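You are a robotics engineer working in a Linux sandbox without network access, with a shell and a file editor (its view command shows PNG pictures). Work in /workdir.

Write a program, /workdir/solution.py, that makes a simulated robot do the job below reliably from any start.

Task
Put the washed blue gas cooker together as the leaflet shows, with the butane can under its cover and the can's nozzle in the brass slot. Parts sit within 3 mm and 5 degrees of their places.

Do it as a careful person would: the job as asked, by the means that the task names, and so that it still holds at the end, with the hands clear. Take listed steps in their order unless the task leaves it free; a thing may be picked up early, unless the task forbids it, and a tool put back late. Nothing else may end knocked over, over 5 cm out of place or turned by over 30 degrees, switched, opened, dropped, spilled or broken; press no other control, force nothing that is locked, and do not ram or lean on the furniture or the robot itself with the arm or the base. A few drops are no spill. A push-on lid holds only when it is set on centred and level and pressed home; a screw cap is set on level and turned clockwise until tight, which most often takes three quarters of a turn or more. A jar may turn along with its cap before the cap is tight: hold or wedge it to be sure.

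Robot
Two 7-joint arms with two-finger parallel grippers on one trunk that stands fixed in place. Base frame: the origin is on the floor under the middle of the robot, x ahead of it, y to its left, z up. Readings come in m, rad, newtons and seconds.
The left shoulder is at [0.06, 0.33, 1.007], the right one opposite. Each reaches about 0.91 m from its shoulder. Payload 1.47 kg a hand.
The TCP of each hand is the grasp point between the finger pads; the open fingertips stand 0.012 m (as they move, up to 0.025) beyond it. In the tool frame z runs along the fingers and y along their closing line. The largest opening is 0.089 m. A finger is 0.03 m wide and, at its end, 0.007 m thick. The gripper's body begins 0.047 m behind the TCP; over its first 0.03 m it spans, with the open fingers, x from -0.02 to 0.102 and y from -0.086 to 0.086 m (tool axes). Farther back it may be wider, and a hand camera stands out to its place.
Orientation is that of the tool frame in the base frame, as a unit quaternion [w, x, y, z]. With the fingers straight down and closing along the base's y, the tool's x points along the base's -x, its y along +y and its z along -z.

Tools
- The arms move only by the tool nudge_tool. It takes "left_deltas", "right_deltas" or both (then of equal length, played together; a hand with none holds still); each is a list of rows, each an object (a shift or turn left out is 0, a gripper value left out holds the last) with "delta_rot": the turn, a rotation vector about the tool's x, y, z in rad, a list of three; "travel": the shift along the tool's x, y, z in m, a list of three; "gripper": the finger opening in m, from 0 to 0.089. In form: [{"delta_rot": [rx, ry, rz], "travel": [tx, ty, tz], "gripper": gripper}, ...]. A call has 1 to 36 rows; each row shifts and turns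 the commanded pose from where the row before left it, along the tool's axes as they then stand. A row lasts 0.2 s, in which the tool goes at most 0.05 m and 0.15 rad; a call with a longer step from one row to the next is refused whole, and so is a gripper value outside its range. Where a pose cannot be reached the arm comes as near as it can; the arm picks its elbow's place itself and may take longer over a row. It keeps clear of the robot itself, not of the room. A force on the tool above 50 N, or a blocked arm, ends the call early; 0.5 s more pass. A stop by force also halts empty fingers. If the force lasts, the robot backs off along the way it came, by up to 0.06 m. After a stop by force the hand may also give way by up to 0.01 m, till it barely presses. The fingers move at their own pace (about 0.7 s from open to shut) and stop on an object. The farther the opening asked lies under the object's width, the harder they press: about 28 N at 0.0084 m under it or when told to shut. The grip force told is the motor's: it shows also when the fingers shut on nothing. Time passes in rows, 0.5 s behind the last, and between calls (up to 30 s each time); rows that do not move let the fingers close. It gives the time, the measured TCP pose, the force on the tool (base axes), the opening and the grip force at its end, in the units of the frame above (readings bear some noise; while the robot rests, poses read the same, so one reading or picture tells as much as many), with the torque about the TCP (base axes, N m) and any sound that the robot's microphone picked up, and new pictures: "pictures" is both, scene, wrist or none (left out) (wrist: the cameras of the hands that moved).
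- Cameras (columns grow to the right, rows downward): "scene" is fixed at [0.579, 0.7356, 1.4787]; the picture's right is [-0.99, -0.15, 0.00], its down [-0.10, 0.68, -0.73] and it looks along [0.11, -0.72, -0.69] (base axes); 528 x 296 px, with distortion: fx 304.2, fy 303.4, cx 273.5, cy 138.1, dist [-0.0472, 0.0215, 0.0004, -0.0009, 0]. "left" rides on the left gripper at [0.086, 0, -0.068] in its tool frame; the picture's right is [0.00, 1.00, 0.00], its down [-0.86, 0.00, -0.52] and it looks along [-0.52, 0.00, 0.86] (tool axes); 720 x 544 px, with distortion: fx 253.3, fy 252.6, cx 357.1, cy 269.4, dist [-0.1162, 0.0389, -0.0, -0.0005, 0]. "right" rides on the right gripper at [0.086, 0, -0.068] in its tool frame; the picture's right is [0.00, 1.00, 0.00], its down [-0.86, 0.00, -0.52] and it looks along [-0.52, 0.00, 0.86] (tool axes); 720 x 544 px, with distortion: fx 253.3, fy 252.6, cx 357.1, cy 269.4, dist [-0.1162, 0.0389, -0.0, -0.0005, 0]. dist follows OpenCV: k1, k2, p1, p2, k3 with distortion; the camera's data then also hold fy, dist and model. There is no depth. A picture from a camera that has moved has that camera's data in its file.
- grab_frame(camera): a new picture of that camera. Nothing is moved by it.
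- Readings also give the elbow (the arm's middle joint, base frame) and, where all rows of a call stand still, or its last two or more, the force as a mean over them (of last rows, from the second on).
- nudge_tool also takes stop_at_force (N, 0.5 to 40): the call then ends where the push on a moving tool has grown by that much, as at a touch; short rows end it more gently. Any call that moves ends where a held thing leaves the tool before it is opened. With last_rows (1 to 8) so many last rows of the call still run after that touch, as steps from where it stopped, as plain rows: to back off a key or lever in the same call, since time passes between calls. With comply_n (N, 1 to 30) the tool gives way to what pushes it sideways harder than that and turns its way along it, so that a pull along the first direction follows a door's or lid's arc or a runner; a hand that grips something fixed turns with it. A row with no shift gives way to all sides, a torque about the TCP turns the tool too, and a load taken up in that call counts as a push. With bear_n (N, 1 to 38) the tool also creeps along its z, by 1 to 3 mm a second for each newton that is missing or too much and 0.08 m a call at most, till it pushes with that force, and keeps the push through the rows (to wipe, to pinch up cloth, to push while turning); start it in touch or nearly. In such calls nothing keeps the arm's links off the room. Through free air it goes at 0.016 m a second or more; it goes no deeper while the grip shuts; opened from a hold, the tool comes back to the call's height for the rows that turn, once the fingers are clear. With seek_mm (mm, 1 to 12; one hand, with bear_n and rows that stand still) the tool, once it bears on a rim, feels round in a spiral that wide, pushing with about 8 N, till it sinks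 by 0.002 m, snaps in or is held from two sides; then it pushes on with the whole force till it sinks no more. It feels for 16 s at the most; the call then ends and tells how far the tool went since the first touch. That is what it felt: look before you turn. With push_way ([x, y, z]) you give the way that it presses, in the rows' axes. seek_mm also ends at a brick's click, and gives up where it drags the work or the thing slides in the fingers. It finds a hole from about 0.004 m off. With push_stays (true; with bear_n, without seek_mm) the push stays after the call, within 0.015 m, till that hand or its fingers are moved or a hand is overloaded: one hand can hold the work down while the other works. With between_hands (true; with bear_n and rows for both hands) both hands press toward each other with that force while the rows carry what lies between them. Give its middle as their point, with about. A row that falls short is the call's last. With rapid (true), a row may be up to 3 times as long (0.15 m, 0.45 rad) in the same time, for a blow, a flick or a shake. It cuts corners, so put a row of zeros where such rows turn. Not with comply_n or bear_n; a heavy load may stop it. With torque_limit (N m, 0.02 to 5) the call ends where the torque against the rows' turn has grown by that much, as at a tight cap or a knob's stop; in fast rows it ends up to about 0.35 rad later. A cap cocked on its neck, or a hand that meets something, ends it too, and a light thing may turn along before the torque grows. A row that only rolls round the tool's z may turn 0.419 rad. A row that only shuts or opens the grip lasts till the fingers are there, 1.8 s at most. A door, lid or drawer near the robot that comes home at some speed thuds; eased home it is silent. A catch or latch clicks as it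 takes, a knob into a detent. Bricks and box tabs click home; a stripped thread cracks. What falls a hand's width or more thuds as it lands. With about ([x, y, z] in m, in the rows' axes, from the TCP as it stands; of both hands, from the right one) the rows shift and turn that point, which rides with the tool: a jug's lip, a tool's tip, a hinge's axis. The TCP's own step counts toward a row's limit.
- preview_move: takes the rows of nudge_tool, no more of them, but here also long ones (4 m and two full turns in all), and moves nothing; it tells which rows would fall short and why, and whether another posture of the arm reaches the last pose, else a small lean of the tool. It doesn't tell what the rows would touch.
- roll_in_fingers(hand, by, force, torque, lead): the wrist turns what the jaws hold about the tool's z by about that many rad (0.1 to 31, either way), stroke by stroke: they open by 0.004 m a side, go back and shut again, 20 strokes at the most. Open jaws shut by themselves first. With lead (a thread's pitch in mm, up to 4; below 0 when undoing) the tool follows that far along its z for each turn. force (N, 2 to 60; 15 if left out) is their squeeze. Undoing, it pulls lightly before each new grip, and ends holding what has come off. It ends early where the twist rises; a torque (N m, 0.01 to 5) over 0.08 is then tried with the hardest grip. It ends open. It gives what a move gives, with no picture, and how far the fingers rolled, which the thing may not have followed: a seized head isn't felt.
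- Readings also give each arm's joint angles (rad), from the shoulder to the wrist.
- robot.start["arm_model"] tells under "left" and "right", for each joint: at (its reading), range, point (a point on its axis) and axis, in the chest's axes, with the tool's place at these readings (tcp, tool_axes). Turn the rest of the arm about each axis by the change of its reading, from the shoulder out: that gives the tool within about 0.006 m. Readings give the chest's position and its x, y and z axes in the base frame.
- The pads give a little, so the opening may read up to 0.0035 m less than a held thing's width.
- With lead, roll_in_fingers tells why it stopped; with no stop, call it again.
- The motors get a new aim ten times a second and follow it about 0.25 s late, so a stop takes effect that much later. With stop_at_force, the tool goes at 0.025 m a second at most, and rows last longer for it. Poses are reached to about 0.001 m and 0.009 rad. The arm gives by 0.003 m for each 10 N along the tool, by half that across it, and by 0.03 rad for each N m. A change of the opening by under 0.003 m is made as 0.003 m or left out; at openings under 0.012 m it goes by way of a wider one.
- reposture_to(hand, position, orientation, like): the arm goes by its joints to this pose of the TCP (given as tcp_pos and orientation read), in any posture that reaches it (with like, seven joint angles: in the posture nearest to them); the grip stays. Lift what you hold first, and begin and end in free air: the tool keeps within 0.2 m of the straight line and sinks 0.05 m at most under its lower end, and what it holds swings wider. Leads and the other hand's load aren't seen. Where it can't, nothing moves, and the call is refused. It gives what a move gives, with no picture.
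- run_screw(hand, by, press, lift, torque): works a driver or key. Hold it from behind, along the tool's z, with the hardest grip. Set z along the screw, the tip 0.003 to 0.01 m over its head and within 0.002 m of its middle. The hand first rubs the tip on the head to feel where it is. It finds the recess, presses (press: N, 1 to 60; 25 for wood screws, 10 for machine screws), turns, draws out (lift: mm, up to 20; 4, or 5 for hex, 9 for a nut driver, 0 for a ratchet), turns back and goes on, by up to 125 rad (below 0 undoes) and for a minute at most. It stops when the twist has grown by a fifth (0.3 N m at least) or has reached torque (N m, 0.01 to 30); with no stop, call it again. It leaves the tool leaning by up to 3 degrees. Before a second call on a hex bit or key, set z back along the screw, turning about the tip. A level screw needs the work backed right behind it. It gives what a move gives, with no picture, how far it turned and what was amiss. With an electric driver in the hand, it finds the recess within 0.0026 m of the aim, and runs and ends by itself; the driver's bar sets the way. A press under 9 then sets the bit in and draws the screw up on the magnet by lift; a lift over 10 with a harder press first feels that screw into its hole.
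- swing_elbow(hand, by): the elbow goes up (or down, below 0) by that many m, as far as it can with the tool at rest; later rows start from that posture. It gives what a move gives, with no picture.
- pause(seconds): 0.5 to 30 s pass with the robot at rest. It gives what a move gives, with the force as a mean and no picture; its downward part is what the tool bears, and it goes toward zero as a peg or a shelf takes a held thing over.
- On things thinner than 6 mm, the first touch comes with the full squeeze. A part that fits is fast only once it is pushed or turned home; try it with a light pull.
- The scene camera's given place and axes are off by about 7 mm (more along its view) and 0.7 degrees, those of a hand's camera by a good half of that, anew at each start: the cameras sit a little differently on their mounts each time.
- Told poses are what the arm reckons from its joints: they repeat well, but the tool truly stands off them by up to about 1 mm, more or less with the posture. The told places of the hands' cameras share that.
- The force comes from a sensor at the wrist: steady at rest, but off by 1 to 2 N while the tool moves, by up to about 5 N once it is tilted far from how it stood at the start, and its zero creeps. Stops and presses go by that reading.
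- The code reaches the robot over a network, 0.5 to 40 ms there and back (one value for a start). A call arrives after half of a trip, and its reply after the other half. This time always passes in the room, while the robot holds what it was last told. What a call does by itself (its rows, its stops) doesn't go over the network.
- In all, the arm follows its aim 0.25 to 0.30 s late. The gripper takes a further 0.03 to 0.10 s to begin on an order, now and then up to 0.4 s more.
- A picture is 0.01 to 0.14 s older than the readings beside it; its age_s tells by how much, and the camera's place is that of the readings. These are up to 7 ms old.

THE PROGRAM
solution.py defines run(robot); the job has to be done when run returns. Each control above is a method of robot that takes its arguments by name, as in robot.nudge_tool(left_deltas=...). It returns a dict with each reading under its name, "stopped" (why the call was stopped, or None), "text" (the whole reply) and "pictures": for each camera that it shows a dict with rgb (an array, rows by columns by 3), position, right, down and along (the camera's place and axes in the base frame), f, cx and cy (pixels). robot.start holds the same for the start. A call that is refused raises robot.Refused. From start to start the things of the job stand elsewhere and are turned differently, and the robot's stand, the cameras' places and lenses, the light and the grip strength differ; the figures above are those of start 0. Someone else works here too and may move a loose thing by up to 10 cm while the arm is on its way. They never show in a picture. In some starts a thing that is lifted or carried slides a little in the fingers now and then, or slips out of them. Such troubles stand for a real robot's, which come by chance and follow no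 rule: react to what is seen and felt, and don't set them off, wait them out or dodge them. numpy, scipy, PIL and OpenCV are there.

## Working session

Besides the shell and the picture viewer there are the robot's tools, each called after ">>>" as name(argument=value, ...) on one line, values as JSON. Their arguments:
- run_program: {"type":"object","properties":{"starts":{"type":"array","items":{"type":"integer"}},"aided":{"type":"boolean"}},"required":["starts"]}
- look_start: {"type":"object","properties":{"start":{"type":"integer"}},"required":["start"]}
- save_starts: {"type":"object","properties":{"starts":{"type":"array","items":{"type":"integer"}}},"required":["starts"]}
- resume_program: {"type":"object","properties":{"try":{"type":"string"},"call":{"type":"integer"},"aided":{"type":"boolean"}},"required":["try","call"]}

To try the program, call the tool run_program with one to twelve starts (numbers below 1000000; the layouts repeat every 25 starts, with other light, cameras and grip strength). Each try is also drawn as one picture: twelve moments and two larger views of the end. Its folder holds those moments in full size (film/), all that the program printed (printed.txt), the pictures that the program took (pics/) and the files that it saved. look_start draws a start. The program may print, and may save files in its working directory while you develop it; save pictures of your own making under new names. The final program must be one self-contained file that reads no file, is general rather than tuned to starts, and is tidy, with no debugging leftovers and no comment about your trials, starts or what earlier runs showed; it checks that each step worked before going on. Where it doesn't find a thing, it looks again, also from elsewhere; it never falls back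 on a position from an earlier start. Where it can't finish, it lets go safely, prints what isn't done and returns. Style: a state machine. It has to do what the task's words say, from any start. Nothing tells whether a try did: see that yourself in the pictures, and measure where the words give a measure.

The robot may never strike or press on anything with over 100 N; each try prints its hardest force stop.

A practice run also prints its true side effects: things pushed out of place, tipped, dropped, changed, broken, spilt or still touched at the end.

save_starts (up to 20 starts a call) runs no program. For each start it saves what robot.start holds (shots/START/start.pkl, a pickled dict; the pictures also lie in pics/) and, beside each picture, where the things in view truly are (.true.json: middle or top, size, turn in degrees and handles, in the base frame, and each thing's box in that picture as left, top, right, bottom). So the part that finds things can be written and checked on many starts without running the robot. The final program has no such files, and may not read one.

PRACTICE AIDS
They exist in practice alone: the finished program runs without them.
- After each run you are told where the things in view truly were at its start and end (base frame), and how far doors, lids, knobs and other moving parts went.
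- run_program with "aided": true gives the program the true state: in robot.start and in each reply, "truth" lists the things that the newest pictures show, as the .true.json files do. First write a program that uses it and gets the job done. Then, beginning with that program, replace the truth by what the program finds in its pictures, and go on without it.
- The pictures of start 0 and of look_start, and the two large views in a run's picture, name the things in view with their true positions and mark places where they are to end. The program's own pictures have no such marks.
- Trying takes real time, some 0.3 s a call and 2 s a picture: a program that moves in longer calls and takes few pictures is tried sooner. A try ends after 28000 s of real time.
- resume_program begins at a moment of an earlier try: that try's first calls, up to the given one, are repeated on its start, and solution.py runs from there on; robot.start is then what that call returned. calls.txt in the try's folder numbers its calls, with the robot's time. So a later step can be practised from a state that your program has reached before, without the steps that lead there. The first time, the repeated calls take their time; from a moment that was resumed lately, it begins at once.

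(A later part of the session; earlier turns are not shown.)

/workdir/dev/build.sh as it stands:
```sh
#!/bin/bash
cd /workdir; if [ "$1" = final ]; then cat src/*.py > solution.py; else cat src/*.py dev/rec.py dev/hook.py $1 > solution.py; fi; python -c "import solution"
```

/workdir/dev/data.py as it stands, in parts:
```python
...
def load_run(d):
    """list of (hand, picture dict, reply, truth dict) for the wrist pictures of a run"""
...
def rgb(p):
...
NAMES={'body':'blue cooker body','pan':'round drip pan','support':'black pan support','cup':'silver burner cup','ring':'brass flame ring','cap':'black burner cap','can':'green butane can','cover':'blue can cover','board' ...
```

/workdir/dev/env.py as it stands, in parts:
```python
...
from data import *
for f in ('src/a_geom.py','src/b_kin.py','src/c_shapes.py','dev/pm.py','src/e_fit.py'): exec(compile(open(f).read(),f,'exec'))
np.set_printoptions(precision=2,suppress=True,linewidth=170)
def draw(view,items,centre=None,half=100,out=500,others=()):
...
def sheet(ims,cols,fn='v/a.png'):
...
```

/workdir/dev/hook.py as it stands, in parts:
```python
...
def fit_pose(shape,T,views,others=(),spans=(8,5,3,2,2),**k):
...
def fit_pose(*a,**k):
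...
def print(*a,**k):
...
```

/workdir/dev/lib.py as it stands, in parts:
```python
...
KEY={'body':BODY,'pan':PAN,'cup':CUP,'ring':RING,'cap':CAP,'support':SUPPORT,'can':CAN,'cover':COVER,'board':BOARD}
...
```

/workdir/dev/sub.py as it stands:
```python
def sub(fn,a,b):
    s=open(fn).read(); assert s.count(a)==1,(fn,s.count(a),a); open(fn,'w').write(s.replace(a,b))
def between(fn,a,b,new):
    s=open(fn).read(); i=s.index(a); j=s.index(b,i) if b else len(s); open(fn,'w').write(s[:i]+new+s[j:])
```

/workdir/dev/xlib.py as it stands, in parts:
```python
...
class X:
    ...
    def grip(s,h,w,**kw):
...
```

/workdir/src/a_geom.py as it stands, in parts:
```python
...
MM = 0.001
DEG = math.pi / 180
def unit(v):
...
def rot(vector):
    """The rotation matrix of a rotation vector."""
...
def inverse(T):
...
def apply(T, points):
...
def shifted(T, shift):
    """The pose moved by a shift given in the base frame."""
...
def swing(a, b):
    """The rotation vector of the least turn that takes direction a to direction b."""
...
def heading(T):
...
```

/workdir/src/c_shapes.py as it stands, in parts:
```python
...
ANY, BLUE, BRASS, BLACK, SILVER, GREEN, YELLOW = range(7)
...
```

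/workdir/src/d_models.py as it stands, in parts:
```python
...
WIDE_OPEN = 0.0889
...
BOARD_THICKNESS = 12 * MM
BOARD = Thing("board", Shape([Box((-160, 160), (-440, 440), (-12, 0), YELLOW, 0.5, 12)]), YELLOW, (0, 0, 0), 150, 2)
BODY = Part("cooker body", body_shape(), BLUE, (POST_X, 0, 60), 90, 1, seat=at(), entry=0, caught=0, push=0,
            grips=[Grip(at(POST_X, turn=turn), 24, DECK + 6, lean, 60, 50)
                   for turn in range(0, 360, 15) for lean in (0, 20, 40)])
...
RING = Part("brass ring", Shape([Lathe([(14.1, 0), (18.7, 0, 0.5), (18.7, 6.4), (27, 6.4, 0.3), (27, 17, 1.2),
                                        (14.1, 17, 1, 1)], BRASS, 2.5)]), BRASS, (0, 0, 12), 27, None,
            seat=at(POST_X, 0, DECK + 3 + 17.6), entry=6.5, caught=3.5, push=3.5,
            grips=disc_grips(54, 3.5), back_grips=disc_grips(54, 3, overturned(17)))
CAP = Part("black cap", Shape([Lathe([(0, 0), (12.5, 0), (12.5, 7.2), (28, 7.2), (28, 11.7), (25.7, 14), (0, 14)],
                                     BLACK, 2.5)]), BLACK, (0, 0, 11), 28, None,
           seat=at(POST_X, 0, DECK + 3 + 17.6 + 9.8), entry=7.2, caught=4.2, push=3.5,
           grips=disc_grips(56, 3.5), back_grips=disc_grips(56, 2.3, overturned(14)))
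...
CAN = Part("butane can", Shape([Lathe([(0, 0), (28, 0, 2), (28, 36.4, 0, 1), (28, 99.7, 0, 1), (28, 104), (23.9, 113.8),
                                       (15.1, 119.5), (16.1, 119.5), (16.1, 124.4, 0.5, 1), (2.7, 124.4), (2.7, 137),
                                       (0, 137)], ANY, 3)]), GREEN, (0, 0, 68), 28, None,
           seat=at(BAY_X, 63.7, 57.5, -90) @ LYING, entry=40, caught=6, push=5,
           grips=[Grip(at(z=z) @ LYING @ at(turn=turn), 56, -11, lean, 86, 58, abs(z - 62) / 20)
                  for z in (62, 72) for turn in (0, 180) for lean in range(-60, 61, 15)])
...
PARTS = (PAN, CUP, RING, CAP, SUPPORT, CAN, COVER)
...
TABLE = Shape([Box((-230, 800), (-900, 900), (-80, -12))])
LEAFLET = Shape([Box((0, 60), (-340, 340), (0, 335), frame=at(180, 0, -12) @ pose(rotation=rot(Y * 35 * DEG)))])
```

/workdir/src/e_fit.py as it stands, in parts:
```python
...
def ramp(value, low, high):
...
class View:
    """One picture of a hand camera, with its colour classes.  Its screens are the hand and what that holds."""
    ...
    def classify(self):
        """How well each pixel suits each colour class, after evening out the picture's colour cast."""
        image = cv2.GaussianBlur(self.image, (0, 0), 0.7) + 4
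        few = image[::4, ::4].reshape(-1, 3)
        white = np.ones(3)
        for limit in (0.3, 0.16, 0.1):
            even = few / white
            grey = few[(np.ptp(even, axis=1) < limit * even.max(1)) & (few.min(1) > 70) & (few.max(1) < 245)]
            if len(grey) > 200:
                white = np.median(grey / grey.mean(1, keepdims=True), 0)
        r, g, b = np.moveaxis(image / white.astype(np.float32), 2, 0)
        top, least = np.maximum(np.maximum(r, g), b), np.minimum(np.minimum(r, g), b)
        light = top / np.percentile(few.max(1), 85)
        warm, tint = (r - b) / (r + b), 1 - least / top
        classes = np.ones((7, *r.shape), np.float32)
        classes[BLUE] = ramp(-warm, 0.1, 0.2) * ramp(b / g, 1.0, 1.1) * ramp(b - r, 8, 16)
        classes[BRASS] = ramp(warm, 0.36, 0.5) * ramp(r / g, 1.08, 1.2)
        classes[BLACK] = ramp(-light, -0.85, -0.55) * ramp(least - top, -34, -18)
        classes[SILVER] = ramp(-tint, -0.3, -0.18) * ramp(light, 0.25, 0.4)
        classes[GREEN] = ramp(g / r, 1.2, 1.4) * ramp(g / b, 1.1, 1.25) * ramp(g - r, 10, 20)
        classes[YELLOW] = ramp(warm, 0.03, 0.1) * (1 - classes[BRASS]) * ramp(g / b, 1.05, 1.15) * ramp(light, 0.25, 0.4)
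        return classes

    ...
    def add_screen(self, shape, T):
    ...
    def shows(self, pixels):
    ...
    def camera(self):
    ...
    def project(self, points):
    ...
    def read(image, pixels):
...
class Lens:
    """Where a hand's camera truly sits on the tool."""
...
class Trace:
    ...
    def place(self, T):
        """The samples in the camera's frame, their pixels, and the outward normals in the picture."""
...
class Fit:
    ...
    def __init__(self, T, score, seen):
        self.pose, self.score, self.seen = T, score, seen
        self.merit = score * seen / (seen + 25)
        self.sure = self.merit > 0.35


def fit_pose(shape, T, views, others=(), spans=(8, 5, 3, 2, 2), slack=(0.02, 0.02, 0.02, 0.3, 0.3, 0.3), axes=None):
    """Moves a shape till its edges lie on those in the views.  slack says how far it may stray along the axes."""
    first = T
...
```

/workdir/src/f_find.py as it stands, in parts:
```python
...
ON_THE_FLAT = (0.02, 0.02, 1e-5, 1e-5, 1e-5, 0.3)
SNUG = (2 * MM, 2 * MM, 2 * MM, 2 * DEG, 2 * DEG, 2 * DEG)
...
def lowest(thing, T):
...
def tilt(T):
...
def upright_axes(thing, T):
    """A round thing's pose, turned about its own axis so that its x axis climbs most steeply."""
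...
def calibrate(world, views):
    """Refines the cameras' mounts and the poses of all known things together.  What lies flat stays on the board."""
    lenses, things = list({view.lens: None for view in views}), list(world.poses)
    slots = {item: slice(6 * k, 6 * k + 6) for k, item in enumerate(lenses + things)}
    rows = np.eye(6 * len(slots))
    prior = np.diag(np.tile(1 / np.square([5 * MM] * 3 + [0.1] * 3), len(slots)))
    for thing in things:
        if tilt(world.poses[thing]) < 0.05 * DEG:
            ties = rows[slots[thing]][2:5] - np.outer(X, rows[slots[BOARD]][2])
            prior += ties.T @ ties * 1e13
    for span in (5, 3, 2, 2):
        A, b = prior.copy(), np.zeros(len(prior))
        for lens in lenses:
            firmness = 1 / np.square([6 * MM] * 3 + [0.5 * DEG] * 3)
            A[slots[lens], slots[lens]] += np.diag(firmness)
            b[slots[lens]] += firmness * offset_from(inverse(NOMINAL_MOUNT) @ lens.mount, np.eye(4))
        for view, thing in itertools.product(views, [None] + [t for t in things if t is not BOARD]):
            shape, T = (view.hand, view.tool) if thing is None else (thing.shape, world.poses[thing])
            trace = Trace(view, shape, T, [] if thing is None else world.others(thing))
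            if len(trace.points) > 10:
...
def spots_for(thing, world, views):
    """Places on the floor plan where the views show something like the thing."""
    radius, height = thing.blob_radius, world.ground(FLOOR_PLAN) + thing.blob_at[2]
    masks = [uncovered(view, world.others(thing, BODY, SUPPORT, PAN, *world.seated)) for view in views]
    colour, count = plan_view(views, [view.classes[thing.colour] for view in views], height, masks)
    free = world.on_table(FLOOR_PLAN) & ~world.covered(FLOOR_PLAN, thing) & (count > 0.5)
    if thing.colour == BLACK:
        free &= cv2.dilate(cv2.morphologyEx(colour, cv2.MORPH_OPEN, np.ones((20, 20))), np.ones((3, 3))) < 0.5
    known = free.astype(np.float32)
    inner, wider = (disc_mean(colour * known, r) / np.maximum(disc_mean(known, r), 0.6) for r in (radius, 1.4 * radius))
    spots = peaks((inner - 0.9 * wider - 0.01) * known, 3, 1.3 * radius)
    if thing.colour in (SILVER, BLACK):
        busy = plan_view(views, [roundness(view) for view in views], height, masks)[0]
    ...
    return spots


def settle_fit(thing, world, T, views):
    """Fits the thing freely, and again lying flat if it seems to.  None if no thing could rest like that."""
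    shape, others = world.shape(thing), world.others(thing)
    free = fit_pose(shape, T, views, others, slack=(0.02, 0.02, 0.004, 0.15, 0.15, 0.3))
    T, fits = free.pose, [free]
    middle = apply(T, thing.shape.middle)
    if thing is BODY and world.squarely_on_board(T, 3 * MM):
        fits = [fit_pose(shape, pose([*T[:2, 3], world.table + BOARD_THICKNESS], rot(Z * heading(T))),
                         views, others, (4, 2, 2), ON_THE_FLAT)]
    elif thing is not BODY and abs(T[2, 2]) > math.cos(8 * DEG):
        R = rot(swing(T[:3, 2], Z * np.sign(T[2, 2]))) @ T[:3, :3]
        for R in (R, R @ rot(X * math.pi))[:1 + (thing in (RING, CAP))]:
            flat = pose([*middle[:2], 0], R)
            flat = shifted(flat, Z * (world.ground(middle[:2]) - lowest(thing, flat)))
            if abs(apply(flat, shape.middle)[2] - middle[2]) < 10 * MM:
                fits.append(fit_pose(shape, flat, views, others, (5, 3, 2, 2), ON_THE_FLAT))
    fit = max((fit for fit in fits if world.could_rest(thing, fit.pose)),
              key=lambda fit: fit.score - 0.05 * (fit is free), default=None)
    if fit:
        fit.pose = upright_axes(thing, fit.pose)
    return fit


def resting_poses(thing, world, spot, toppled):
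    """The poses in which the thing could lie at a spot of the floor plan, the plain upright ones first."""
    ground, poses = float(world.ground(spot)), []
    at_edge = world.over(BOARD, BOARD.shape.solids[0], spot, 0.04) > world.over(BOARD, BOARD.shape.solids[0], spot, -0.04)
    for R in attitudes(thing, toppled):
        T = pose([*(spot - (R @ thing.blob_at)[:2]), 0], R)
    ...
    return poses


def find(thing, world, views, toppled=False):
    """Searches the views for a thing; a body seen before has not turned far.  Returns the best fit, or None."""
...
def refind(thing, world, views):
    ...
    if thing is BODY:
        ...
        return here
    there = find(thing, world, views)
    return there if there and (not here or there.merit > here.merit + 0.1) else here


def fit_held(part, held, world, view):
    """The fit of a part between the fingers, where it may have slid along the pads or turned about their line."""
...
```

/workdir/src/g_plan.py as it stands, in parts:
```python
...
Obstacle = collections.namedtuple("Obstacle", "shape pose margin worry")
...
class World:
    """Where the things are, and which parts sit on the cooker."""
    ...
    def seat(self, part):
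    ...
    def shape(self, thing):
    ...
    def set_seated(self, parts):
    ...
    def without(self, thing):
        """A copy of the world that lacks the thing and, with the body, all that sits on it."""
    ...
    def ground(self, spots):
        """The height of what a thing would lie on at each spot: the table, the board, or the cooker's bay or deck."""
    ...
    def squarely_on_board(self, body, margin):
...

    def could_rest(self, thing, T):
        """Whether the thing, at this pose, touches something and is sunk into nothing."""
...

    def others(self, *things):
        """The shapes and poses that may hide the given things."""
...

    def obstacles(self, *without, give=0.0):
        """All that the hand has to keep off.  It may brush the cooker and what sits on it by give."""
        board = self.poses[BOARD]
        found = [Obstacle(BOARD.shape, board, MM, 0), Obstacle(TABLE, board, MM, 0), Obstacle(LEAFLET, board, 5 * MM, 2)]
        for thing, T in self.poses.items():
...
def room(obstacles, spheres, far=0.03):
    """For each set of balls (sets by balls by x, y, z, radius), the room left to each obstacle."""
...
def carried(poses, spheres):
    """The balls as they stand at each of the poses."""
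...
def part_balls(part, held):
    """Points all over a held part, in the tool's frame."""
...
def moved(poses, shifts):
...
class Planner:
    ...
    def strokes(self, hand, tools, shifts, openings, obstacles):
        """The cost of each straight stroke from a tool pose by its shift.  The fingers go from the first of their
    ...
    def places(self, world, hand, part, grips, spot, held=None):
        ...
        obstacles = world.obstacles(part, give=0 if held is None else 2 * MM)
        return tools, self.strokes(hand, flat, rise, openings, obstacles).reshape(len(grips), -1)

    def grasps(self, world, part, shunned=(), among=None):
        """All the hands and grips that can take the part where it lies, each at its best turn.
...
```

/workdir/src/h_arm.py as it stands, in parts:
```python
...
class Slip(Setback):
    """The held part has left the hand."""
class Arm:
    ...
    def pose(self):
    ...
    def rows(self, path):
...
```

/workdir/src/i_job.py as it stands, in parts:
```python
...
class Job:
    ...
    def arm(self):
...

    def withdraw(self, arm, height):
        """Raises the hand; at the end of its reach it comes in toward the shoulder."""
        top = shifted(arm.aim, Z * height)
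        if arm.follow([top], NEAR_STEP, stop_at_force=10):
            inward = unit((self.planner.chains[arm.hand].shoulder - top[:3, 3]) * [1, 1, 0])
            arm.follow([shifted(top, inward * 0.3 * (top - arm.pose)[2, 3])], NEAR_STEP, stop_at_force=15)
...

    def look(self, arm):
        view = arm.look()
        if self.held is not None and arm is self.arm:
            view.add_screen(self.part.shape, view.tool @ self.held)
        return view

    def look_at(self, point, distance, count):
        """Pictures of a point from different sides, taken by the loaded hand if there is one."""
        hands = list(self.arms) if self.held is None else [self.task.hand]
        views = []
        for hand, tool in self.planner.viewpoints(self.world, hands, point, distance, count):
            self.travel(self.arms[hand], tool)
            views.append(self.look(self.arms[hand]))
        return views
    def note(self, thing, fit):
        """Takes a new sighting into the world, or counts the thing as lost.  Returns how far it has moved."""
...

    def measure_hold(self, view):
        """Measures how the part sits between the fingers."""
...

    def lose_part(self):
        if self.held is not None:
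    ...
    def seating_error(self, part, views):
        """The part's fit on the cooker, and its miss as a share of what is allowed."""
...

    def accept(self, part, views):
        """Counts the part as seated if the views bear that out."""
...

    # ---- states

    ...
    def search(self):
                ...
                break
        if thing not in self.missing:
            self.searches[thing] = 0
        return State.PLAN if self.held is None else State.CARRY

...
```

```bash
cd /workdir; cat > dev/rv.py <<'E'
exec(open('dev/lib.py').read())
BYNAME={t.name:t for t in (BOARD,BODY,*PARTS)}
TRUE={th:NAMES[k] for k,th in KEY.items()}
class Run:
    """views, worlds and truth of a logged run, by call number"""
    def __init__(s,d):
        s.d=d; pics,s.log=load_run(d); s.pics={}
        for h,p,r,t in pics:
            n=next(i for i,e in enumerate(s.log) if e[2] is r)
            if 'state' in r: s.pics[n]=(h,p,r,t)
        s.states={}; st=None; part=None
        import re
        s.marks=[(int(m[1]),m[2],m[3]) for m in (re.match(r'#(\d+) ([A-Z_]+)(.*)',l) for l in open(d+'/dev.log')) if m]
    def state(s,n): return [m for m in s.marks if m[0]<n][-1][1]
    def world(s,n):
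        st=s.pics[n][2]['state']; W=World(); W.poses={BYNAME[k]:T for k,T in st['poses'].items()}; W.stance=st['stance']
        if st['seated']: W.set_seated([BYNAME[k] for k in st['seated']])
        return W
    def part(s,n): return BYNAME.get(s.pics[n][2]['state']['part'])
    def held(s,n): return s.pics[n][2]['state']['held']
    def truth(s,n,th=None):
        t=s.pics[n][3]; return t if th is None else t.get(TRUE[th])
    def view(s,n):
        h,p,r,t=s.pics[n]; L=Lens(); L.mount=r['state']['mount']
        if n<16:
            L.mount=next((q[2]['state']['mount'] for m,q in s.pics.items() if m>=16 and q[0]==h),L.mount)
        v=View(rgb(dict(p)),float(np.clip(r[h+'_opening'],0,WIDE_OPEN)),L)
        if s.held(n) is not None: v.add_screen(s.part(n).shape,v.tool@s.held(n))
        return v
    def err(s,n,th,T):
        t=s.truth(n,th); return (apply(T,th.shape.middle if th is not BODY else [0,-0.009,0.0413])-t['centre'])/MM
E
cat > dev/t1.py <<'E'
exec(open('dev/rv.py').read())
R=Run('runs/013_start29')
ims=[]
for n in (241,250,253,256,285,294):
    v=R.view(n); W=R.world(n); ims.append(draw(v,[(CAN.shape,W.seat(CAN))],v.project(apply(W.seat(CAN),CAN.shape.middle)),170,420)); print(n,R.truth(n,CAN))
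sheet(ims,3)
E
python dev/t1.py
```

```text
241 {'name': 'green butane can', 'centre': [0.676, 0.096, 0.859], 'size': [0.056, 0.056, 0.137], 'yaw': -92.0, 'tilt': 90, 'foot_top_z': [0.82, 0.898]}
250 {'name': 'green butane can', 'centre': [0.677, 0.086, 0.819], 'size': [0.056, 0.056, 0.137], 'yaw': 66.0, 'tilt': 84, 'foot_top_z': [0.777, 0.861]}
253 {'name': 'green butane can', 'centre': [0.677, 0.086, 0.819], 'size': [0.056, 0.056, 0.137], 'yaw': 66.0, 'tilt': 84, 'foot_top_z': [0.777, 0.861]}
256 {'name': 'green butane can', 'centre': [0.677, 0.086, 0.819], 'size': [0.056, 0.056, 0.137], 'yaw': 66.0, 'tilt': 84, 'foot_top_z': [0.777, 0.861]}
285 {'name': 'green butane can', 'centre': [0.676, 0.096, 0.859], 'size': [0.056, 0.056, 0.137], 'yaw': 88.0, 'tilt': 90, 'foot_top_z': [0.82, 0.898]}
294 {'name': 'green butane can', 'centre': [0.676, 0.095, 0.81], 'size': [0.056, 0.056, 0.137], 'yaw': 88.0, 'tilt': 90, 'foot_top_z': [0.77, 0.849]}
```

View /workdir/v/a.png

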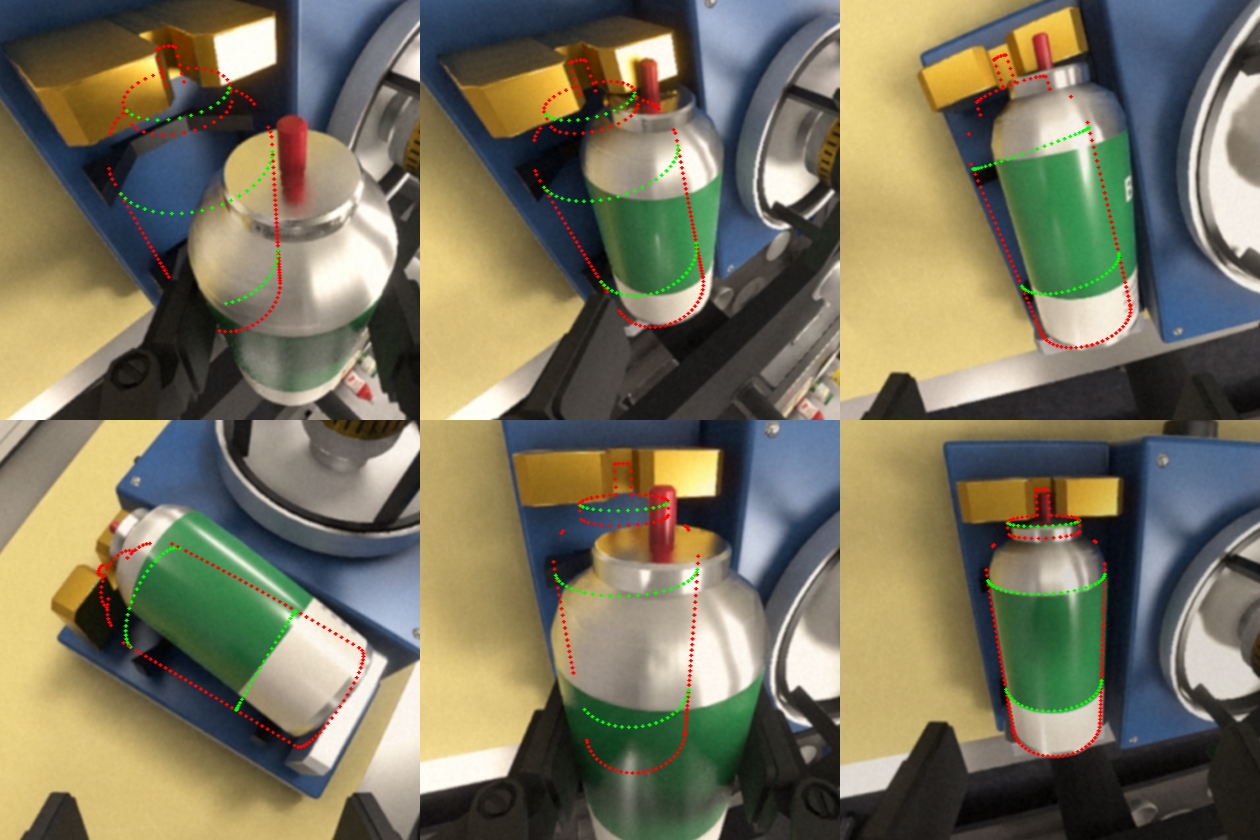

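```bash
cd /workdir; cat > dev/t1.py <<'E'
exec(open('dev/rv.py').read())
R=Run('runs/013_start29')
v=R.view(241); print('closing line',v.tool[:3,1],'z',v.tool[:3,2])
ims=[]
for d in ('25','32','33'):
    R=Run('runs/013_start'+d)
    for n in R.pics:
        if R.state(n)=='INSPECT' and R.part(n) is RING:
            v=R.view(n); W=R.world(n); f=fit_pose(RING.shape,W.seat(RING),[v],W.others(RING),slack=ON_THE_FLAT); print(d,n,f.score,f.seen)
            ims.append(draw(v,[(RING.shape,f.pose)],out=420,others=W.others(RING))); break
R=Run('runs/013_start26')
for n in (110,139,142,148):
    v=R.view(n); ims.append(cv2.resize(cv2.copyMakeBorder(v.image.astype(np.uint8),88,88,0,0,0),(420,420),interpolation=cv2.INTER_AREA))
    for P in ([.877,.4,.757],[.595,.545,.745]):
        cv2.circle(ims[-1],tuple(((v.project(np.array(P))+[0,88])*420/720).astype(int)),16,(255,0,0))
sheet(ims,4)
E
python dev/t1.py
```

```text
closing line [-0.025 -0.706  0.707] z [-0.279 -0.675 -0.683]
25 110 0.6058067394213918 116.0
32 145 0.536258930614406 113.5
33 99 0.6117213787344523 117.0
```

View /workdir/v/a.png

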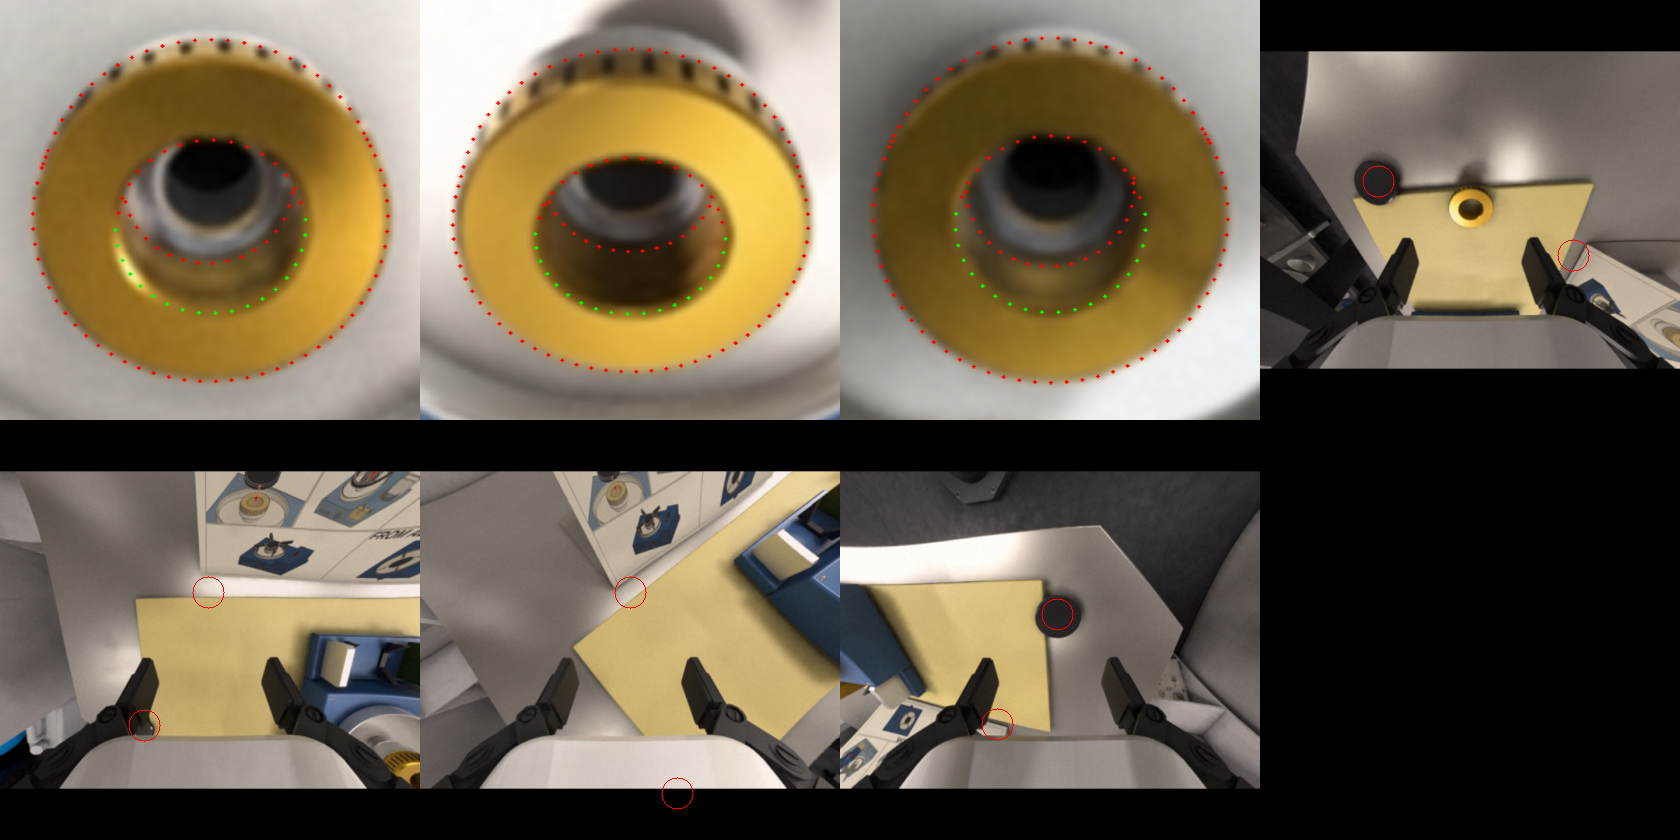

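```bash
cd /workdir; cat > dev/t1.py <<'E'
exec(open('dev/rv.py').read())
R=Run('runs/013_start26')
ims=[]
T0=R.world(110).poses[CAP]
for n in (110,148,163,166):
    v=R.view(n); W=R.world(n); W.poses[CAP]=T0
    f=fit_pose(CAP.shape,T0,[v],W.others(CAP),(4,2),SNUG); print(n,'snug',f.score,f.seen,R.err(n,CAP,T0),R.truth(n,CAP))
    f=fit_pose(CAP.shape,T0,[v],W.others(CAP),slack=(0.02,0.02,0.004,0.15,0.15,0.3)); print('  free',f.score,f.seen,R.err(n,CAP,f.pose),tilt(f.pose)/DEG,room(W.obstacles(CAP),part_balls(CAP,f.pose)[None]).min())
    ims.append(draw(v,[(CAP.shape,T0)],out=300)); ims.append(draw(v,[(CAP.shape,f.pose)],out=300))
    print('  spots',np.array(spots_for(CAP,W.without(CAP),[v])).round(3).tolist())
    ims.append(cv2.resize(np.dstack([v.classes[BLACK]*255]*3).astype(np.uint8),(300,300)))
    g=find(CAP,W,[v]); ims.append(draw(v,[(CAP.shape,g.pose)],out=300) if g else ims[-1])
sheet(ims,4)
E
python dev/t1.py
```

```text
110 snug 0.23319897950710436 72.0 [ 0.802  5.087 -9.846] {'name': 'black burner cap', 'centre': [0.594, 0.546, 0.75], 'size': [0.056, 0.056, 0.014], 'yaw': 154.0, 'tilt': 11, 'foot_top_z': [0.735, 0.764]}
  free 0.4177555327813675 72.0 [-1.461  0.495 -9.401] 11.696266136213223 -0.008236808606908577
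  spots [[0.532, 0.628], [0.884, 0.396], [0.732, 0.224], [0.804, 0.26], [0.732, 0.548], [0.576, 0.272], [0.688, 0.552], [0.792, 0.544]]
148 snug 0.31181491863788374 72.0 [ 0.802  5.087 -9.846] {'name': 'black burner cap', 'centre': [0.594, 0.546, 0.75], 'size': [0.056, 0.056, 0.014], 'yaw': 154.0, 'tilt': 11, 'foot_top_z': [0.735, 0.764]}
  free 0.5095436521378492 72.0 [ 4.875  0.713 -9.236] 25.75566941452602 -0.010636093384067472
  spots [[0.576, 0.228], [0.484, 0.524], [0.876, 0.4], [0.836, 0.0], [0.78, 0.1], [0.792, 0.236], [0.864, -0.032], [0.82, 0.04]]
163 snug 0.34548054825992947 72.0 [ 0.802  5.087 -9.846] {'name': 'black burner cap', 'centre': [0.594, 0.546, 0.75], 'size': [0.056, 0.056, 0.014], 'yaw': 154.0, 'tilt': 11, 'foot_top_z': [0.735, 0.764]}
  free 0.7619979549089043 72.0 [ 5.603 -0.431 -7.845] 17.768480864021036 -0.007727598708617847
  spots [[0.576, 0.228], [0.484, 0.516], [0.864, 0.584], [0.836, 0.004], [0.78, 0.104], [0.792, 0.236], [0.864, -0.028], [0.82, 0.044]]
166 snug 0.14533650056503977 72.0 [ 0.802  5.087 -9.846] {'name': 'black burner cap', 'centre': [0.594, 0.546, 0.75], 'size': [0.056, 0.056, 0.014], 'yaw': 154.0, 'tilt': 11, 'foot_top_z': [0.735, 0.764]}
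  free 0.32583812233441123 72.0 [ 1.146  0.855 -8.074] 19.030309201263513 -0.008215216360301106
  spots [[0.596, 0.552], [0.516, 0.644], [0.576, 0.24], [0.508, -0.312], [0.504, -0.38], [0.792, -0.004], [0.512, -0.232], [0.516, -0.172]]
```

View /workdir/v/a.png

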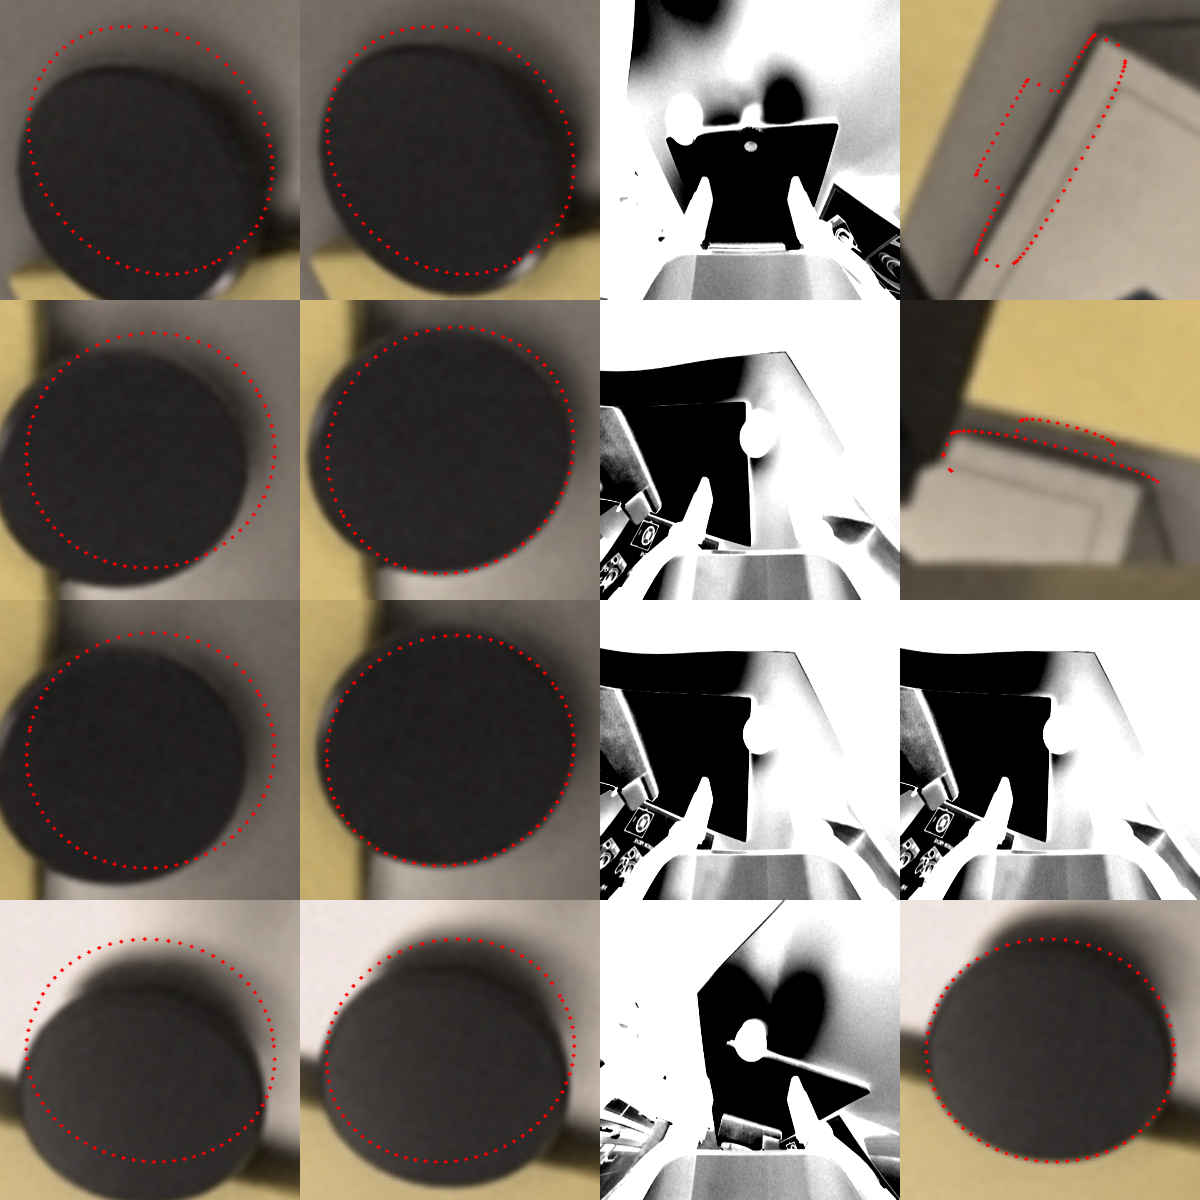

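```bash
cd /workdir; cat > dev/t1.py <<'E'
exec(open('dev/rv.py').read())
for d in sorted(glob.glob('runs/013_*')+glob.glob('runs/012_*')+glob.glob('runs/010_*')):
    pics,log=load_run(d); out=[];tab=[]
    for h,p,r,t in pics[::2]:
        c=t.get('black burner cap')
        if not c or c['tilt']>20: continue
        v=View(rgb(dict(p)),r[h+'_opening'],Lens())
        a=np.arange(12)*30*DEG; P=np.array(c['centre'])+Z*0.007+np.c_[np.cos(a),np.sin(a),0*a]*0.014
        if apply(inverse(v.camera),P[0])[2]<0.03 or np.linalg.norm(v.camera[:3,3]-P[0])>0.35: continue
        px=v.project(P[None])
        if v.shows(px).min()<0.9: continue
        top=v.image.max(2)+4; ref=np.percentile(top[::4,::4],85)
        out.append(np.median(v.read(top,px))/ref)
    print(d[5:],np.sort(out).round(2))
E
python dev/t1.py
```

```text
010_start25 [0.23]
010_start26 []
010_start27 [0.28 0.39]
010_start28 []
010_start29 [0.22]
010_start30 [0.58]
010_start31 [0.23]
010_start32 [0.23]
010_start33 [0.24]
010_start34 [0.26]
010_start35 [0.24]
010_start36 [0.41]
012_start26 []
012_start27 [0.17 0.18 0.22 0.22 0.23 0.23 0.24 0.24 0.28 0.29 0.29 0.3  0.39]
012_start28 [0.25 0.28 0.36 0.38 0.42 0.44]
012_start29 [0.23 0.23 0.23 0.23 0.23 0.25 0.26 0.29 0.29 0.3  0.35 0.37 0.37 0.37 0.37 0.41 0.42 0.73 0.74 0.74 0.91 1.1 ]
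012_start30 [0.14 0.21 0.22 0.24 0.25 0.29 0.32 0.33 0.45 0.45 0.58 0.88 1.15 1.16 1.19 1.19 1.2 ]
012_start31 [0.2  0.2  0.21 0.21 0.23 0.23 0.23 0.38 0.41 0.44 0.77]
013_start25 [0.15 0.16 0.16 0.2  0.2  0.22 0.22 0.22 0.23 0.23 0.23 0.23 0.26 0.28 0.28 0.34 0.35 0.37 0.44 0.45]
013_start26 [0.18 0.18 0.19 0.19 0.21 0.21 0.21 0.22 0.22 0.22 0.23 0.23 0.24 0.26 0.42 0.56 0.69 0.89]
013_start29 [0.21 0.21 0.21 0.22 0.22 0.22 0.23 0.23 0.24 0.25 0.25 0.27 0.28 0.28 0.31 0.31 0.32 0.32 0.32 0.34 0.34 0.36 0.39 0.39 0.7 ]
013_start32 [0.16 0.16 0.2  0.21 0.22 0.22 0.23 0.23 0.32 0.35 0.38 0.42]
013_start33 [0.21 0.23 0.24 0.25 0.32 0.33 0.36 0.37 0.4  1.2 ]
013_start34 [0.22 0.22 0.22 0.23 0.24 0.25 0.26 0.38 0.44 0.49 0.52 0.55 0.61]
```

```bash
cd /workdir; cat > dev/t1.py <<'E'
exec(open('dev/rv.py').read())
R=Run('runs/013_start26')
ims=[]
for n in R.pics:
    if 275<n<290 or 312<n<326:
        if R.held(n) is None: continue
        v=R.view(n); W=R.world(n); P=R.part(n); T=v.tool@R.held(n); v.screens.pop(P.shape)
        f=fit_held(P,R.held(n),W,v); print(n,P.name,f.merit,R.err(n,P,f.pose),R.truth(n,P))
        ims.append(draw(v,[(P.shape,f.pose)],centre=np.array([360,250]),half=260,out=450))
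sheet(ims,3)
E
python dev/t1.py
```

```text
279 pan support 0.8007708366439675 [-0.43   0.177  0.258] {'name': 'black pan support', 'centre': [0.753, -0.119, 0.82], 'size': [0.131, 0.131, 0.057], 'yaw': -82.0, 'tilt': 0, 'foot_top_z': [0.791, 0.849]}
284 pan support 0.7980479675247674 [ 0.429 -0.076  0.689] {'name': 'black pan support', 'centre': [0.632, 0.126, 0.897], 'size': [0.131, 0.131, 0.057], 'yaw': -2.0, 'tilt': 5, 'foot_top_z': [0.861, 0.933]}
289 pan support 0.8019044201673962 [0.625 0.05  0.424] {'name': 'black pan support', 'centre': [0.633, 0.128, 0.938], 'size': [0.131, 0.131, 0.057], 'yaw': -2.0, 'tilt': 5, 'foot_top_z': [0.901, 0.975]}
317 butane can 0.7095581143456701 [ 0.012 -1.102 -0.936] {'name': 'green butane can', 'centre': [0.583, -0.118, 0.838], 'size': [0.056, 0.056, 0.137], 'yaw': 100.0, 'tilt': 0, 'foot_top_z': [0.77, 0.907]}
322 butane can 0.7008039576979495 [ 0.18  -2.15  -0.588] {'name': 'green butane can', 'centre': [0.622, -0.115, 0.859], 'size': [0.056, 0.056, 0.137], 'yaw': 135.0, 'tilt': 90, 'foot_top_z': [0.82, 0.897]}
```

```bash
cd /workdir; cat > dev/ed.py <<'E'
exec(open('dev/sub.py').read())
sub('src/e_fit.py',"ramp(-light, -0.85, -0.55) *","ramp(-light, -0.85, -0.25) *")
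sub('src/f_find.py',"np.ones((3, 3))) < 0.5","np.ones((3, 3))) < 0.85")
sub('src/f_find.py','''        if tilt(world.poses[thing]) < 0.05 * DEG:
            ties = rows[slots[thing]][2:5] - np.outer(X, rows[slots[BOARD]][2])
            prior += ties.T @ ties * 1e13
''','''        ties = rows[slots[thing]][2:5] - np.outer(X, rows[slots[BOARD]][2])
        ties = ties if tilt(world.poses[thing]) < 0.05 * DEG else ties[:thing is not BODY]
        prior += ties.T @ ties * 1e13
''')
between('src/f_find.py','def settle_fit(','def resting_poses(','''def settle_fit(thing, world, T, views):
    """Fits the thing as it may rest: at any tilt, and lying flat if it seems to.  None if it cannot rest there."""
    shape, others = world.shape(thing), world.others(thing)
    free = fit_pose(shape, T, views, others, slack=(0.02, 0.02, 0.004, 0.15, 0.15, 0.3))
    T, middle, fits = free.pose, apply(free.pose, thing.shape.middle), []
    if thing is BODY:
        if world.squarely_on_board(T, 3 * MM):
            flat = pose([*T[:2, 3], world.table + BOARD_THICKNESS], rot(Z * heading(T)))
            return fit_pose(shape, flat, views, others, (4, 2, 2), ON_THE_FLAT)
        return free if abs(T[2, 3] - world.table - BOARD_THICKNESS) < 9 * MM and tilt(T) < 6 * DEG else None
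    if abs(T[2, 2]) > math.cos(8 * DEG):
        R = rot(swing(T[:3, 2], Z * np.sign(T[2, 2]))) @ T[:3, :3]
        for R in (R, R @ rot(X * math.pi))[:1 + (thing in (RING, CAP))]:
            flat = pose([*middle[:2], 0], R)
            flat = shifted(flat, Z * (world.ground(middle[:2]) - lowest(thing, flat)))
            if abs(apply(flat, shape.middle)[2] - middle[2]) < 10 * MM:
                fits.append(fit_pose(shape, flat, views, others, (5, 3, 2, 2), ON_THE_FLAT))
    landed = world.landed(thing, T, unit(sum(unit(view.camera[:3, 3] - middle) for view in views)))
    if landed is not None:
        fits.append(fit_pose(shape, landed, views, others, (4, 2, 2), (0.02, 0.02, 0.3 * MM, 0.02, 0.02, 0.1)))
        fits[-1].merit -= 0.04
    for fit in fits:
        fit.pose = upright_axes(thing, fit.pose)
        fit.merit *= world.steadiness(thing, fit.pose)
    return max(fits, key=lambda fit: fit.merit, default=None)


''')
sub('src/e_fit.py','''        self.merit = score * seen / (seen + 25)
        self.sure = self.merit > 0.35
''','''        self.merit = score * seen / (seen + 25)

    @property
    def sure(self):
        return self.merit > 0.35
''')
between('src/g_plan.py','    def could_rest(','    def others(','''    def landed(self, thing, T, sight):
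        """The pose slid along the line of sight till the thing just touches something; None if that is far."""
        ways = moved([T] * 33, np.outer(np.linspace(-16, 16, 33) * MM, sight))
        space = room(self.obstacles(thing)[1:], carried(ways, part_balls(thing, np.eye(4)))).min(1)
        touching = np.flatnonzero((space[:-1] < 0) & (space[1:] >= 0))
        return ways[touching[np.abs(touching - 16).argmin()]] if len(touching) else None

    def steadiness(self, thing, T):
        """One if the thing would stay in this pose, less if it would tip over, nought if it is sunk in or afloat."""
        points = apply(T, thing.shape.skin)
        space = room(self.obstacles(thing)[1:], np.c_[points, np.zeros(len(points))][:, None]).min(1)
        if abs(space.min()) > 4 * MM:
            return 0.0
        feet = cv2.convexHull((points[space < space.min() + 4 * MM, :2] / MM).astype(np.float32))
        middle = apply(T, thing.shape.middle)[:2] / MM
        return 1.0 if cv2.pointPolygonTest(feet, tuple(middle), True) > -5 else 0.65

''')
sub('src/g_plan.py','''found = [Obstacle(BOARD.shape, board, MM, 0), Obstacle(TABLE, board, MM, 0), Obstacle(LEAFLET, board, 5 * MM, 2)]''',
'''found = [Obstacle(LEAFLET, board, 5 * MM, 2), Obstacle(BOARD.shape, board, MM, 0), Obstacle(TABLE, board, MM, 0)]''')
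sub('src/g_plan.py','''"""All that the hand has to keep off.  It may brush the cooker and what sits on it by give."""''','''"""All that the hand has to keep off, the leaflet first.  It may brush the cooker and its parts by give."""''')
sub('src/g_plan.py','''        return tools, self.strokes(hand, flat, rise, openings, obstacles).reshape(len(grips), -1)
''','''        cost = self.strokes(hand, flat, rise, openings, obstacles) + 3 * flat[:, 2, 1] ** 2
        return tools, cost.reshape(len(grips), -1)
''')
sub('src/f_find.py',"    there = find(thing, world, views)\n","    there = find(thing, world, views, toppled=tilt(T) > 65 * DEG)\n")
J='src/i_job.py'
sub(J,'''    def withdraw(self, arm, height):
        """Raises the hand; at the end of its reach it comes in toward the shoulder."""
        top = shifted(arm.aim, Z * height)
''','''    def withdraw(self, arm, height):
        """Raises the hand, an empty one along its pads; at the end of its reach it comes in toward the shoulder."""
        closing = arm.aim[:3, 1] * (self.held is None)
        top = shifted(arm.aim, unit(Z - closing * closing[2]) * height)
''')
between(J,'    def look(self, arm):','    def look_at(','''    def look(self, arm):
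        """A picture from a hand.  If that holds a part, the picture also tells how the part sits in it."""
        view = arm.look()
        if self.held is not None and arm is self.arm:
            fit = fit_held(self.part, self.held, self.world, view)
            if arm.opening < max(self.task.grip.width - 8 * MM, 1.5 * MM) and fit.merit < 0.5:
                raise Slip(f"the {self.part.name} is not in the hand")
            if fit.merit > 0.25:
                self.held = inverse(view.tool) @ fit.pose
            view.add_screen(self.part.shape, view.tool @ self.held)
        return view

''')
between(J,'    def measure_hold(','    def lose_part(','')
s=open(J).read()
import re
s=re.sub(r'self\.measure_hold\((self\.look\([a-z.]+\))\)',r'\1',s)
s=re.sub(r' +self\.measure_hold\(view\)\n','',s)
open(J,'w').write(s)
between(J,'    def accept(','    # ---- states','''    def accept(self, part, views, least_score=0.5):
        """Counts the part as seated if the views bear that out."""
        fit, error = self.seating_error(part, views)
        seated = error < 1 and fit.score > least_score
        if seated:
            self.note(part, fit)
            self.world.set_seated([*self.world.seated, part])
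            print(f"The {part.name} is in place.")
        return fit, seated

''')
sub(J,'''        if thing not in self.missing:
            self.searches[thing] = 0
''','''        else:
            if self.grasps[thing] and thing is not BODY:
                self.accept(thing, views, least_score=0.4)
        if thing not in self.missing:
            self.searches[thing] = 0
''')
E
python dev/ed.py; cat dev/par.sh; time dev/par.sh dev/f1.py runs/010_start{25..36}
```

```text
#!/bin/bash
# usage: par.sh script args...   (splits the args over two processes)
s=$1; shift; n=$(( ($#+1)/2 ))
python3 $s "${@:1:$n}" > /tmp/a.txt 2>&1 & python3 $s "${@:$((n+1))}" > /tmp/b.txt 2>&1; wait; cat /tmp/a.txt /tmp/b.txt
start25 26s     body 0.48 0.7mm | pan 0.78 0.9mm | cup 0.69 0.8mm t35/35 | ring 0.78 1.2mm | cap 0.85 0.5mm | support 0.82 0.8mm | can 0.82 0.8mm | cover 0.76 0.9mm | board  2.4mm
start26 28s     body 0.56 1.4mm | pan 0.70 1.6mm | cup 0.72 0.8mm t60/59 | ring 0.75 1.0mm | cap 0.63 1.2mm t13/11 | support 0.83 0.6mm | can 0.62 0.4mm | cover 0.62 0.4mm | board  1.1mm
start27 24s     body 0.56 0.9mm t2/2 | pan 0.69 0.4mm | cup 0.81 0.4mm | ring 0.81 0.9mm | cap 0.90 0.4mm | support 0.75 0.9mm | can 0.80 0.5mm | cover 0.72 0.7mm | board  1.4mm
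start28 23s     body 0.66 0.8mm | pan 0.67 0.9mm | cup 0.73 0.9mm | ring 0.87 1.3mm | cap 0.74 2.4mm t28/29 | support 0.65 1.3mm | can 0.76 1.2mm | cover 0.61 1.1mm | board  1.5mm
start29 18s     body 0.65 0.9mm | pan 0.70 1.4mm | cup 0.70 2.0mm | ring 0.70 2.0mm | cap 0.68 1.9mm | support 0.79 0.9mm | can 0.82 0.6mm | cover 0.67 0.4mm | board  0.6mm
start30 20s     body 0.74 0.3mm | pan 0.69 0.6mm | cup 0.75 0.6mm | ring 0.69 0.7mm | cap 0.83 0.9mm | support 0.77 0.2mm | can 0.75 0.7mm | cover 0.63 0.7mm | board  0.9mm
start31 26s     body 0.70 1.8mm | pan 0.75 2.3mm | cup 0.73 1.5mm | ring 0.88 1.8mm | cap 0.86 1.9mm | support 0.81 1.3mm | can 0.76 0.8mm | cover 0.75 1.6mm | board  1.1mm
start32 23s     body 0.69 0.5mm | pan 0.73 0.5mm | cup 0.68 1.0mm t60/59 | ring 0.87 1.2mm | cap 0.87 1.8mm | support 0.72 0.7mm | can 0.80 0.2mm | cover 0.76 0.1mm | board  1.4mm
start33 23s     body 0.53 1.1mm | pan 0.68 1.0mm | cup 0.72 0.8mm | ring 0.75 1.3mm | cap 0.78 1.8mm | support 0.79 1.3mm | can 0.79 0.9mm | cover 0.63 1.0mm | board  0.8mm
start34 23s     body 0.73 1.2mm | pan 0.69 1.7mm | cup 0.72 1.0mm | ring 0.58 1.6mm t26/24 | cap 0.82 1.8mm | support 0.84 1.4mm | can 0.82 1.6mm | cover 0.60 2.0mm | board  0.9mm
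start35 20s     body 0.61 0.4mm | pan 0.71 1.7mm | cup 0.69 1.6mm t34/34 | ring 0.85 1.2mm | cap 0.86 1.9mm | support 0.78 0.5mm | can 0.75 0.8mm | cover 0.67 0.8mm | board  0.7mm
start36 21s     body 0.75 0.6mm | pan 0.64 2.3mm | cup 0.51 1.9mm | ring 0.77 2.8mm t3/0 | cap 0.71 2.4mm t4/0 | support 0.75 0.7mm | can 0.78 1.2mm | cover 0.72 0.7mm | board  2.6mm
real	2m20.927s
user	4m20.774s
sys	0m1.053s
```

```bash
cd /workdir; dev/build.sh
```

```text
(no output)
```

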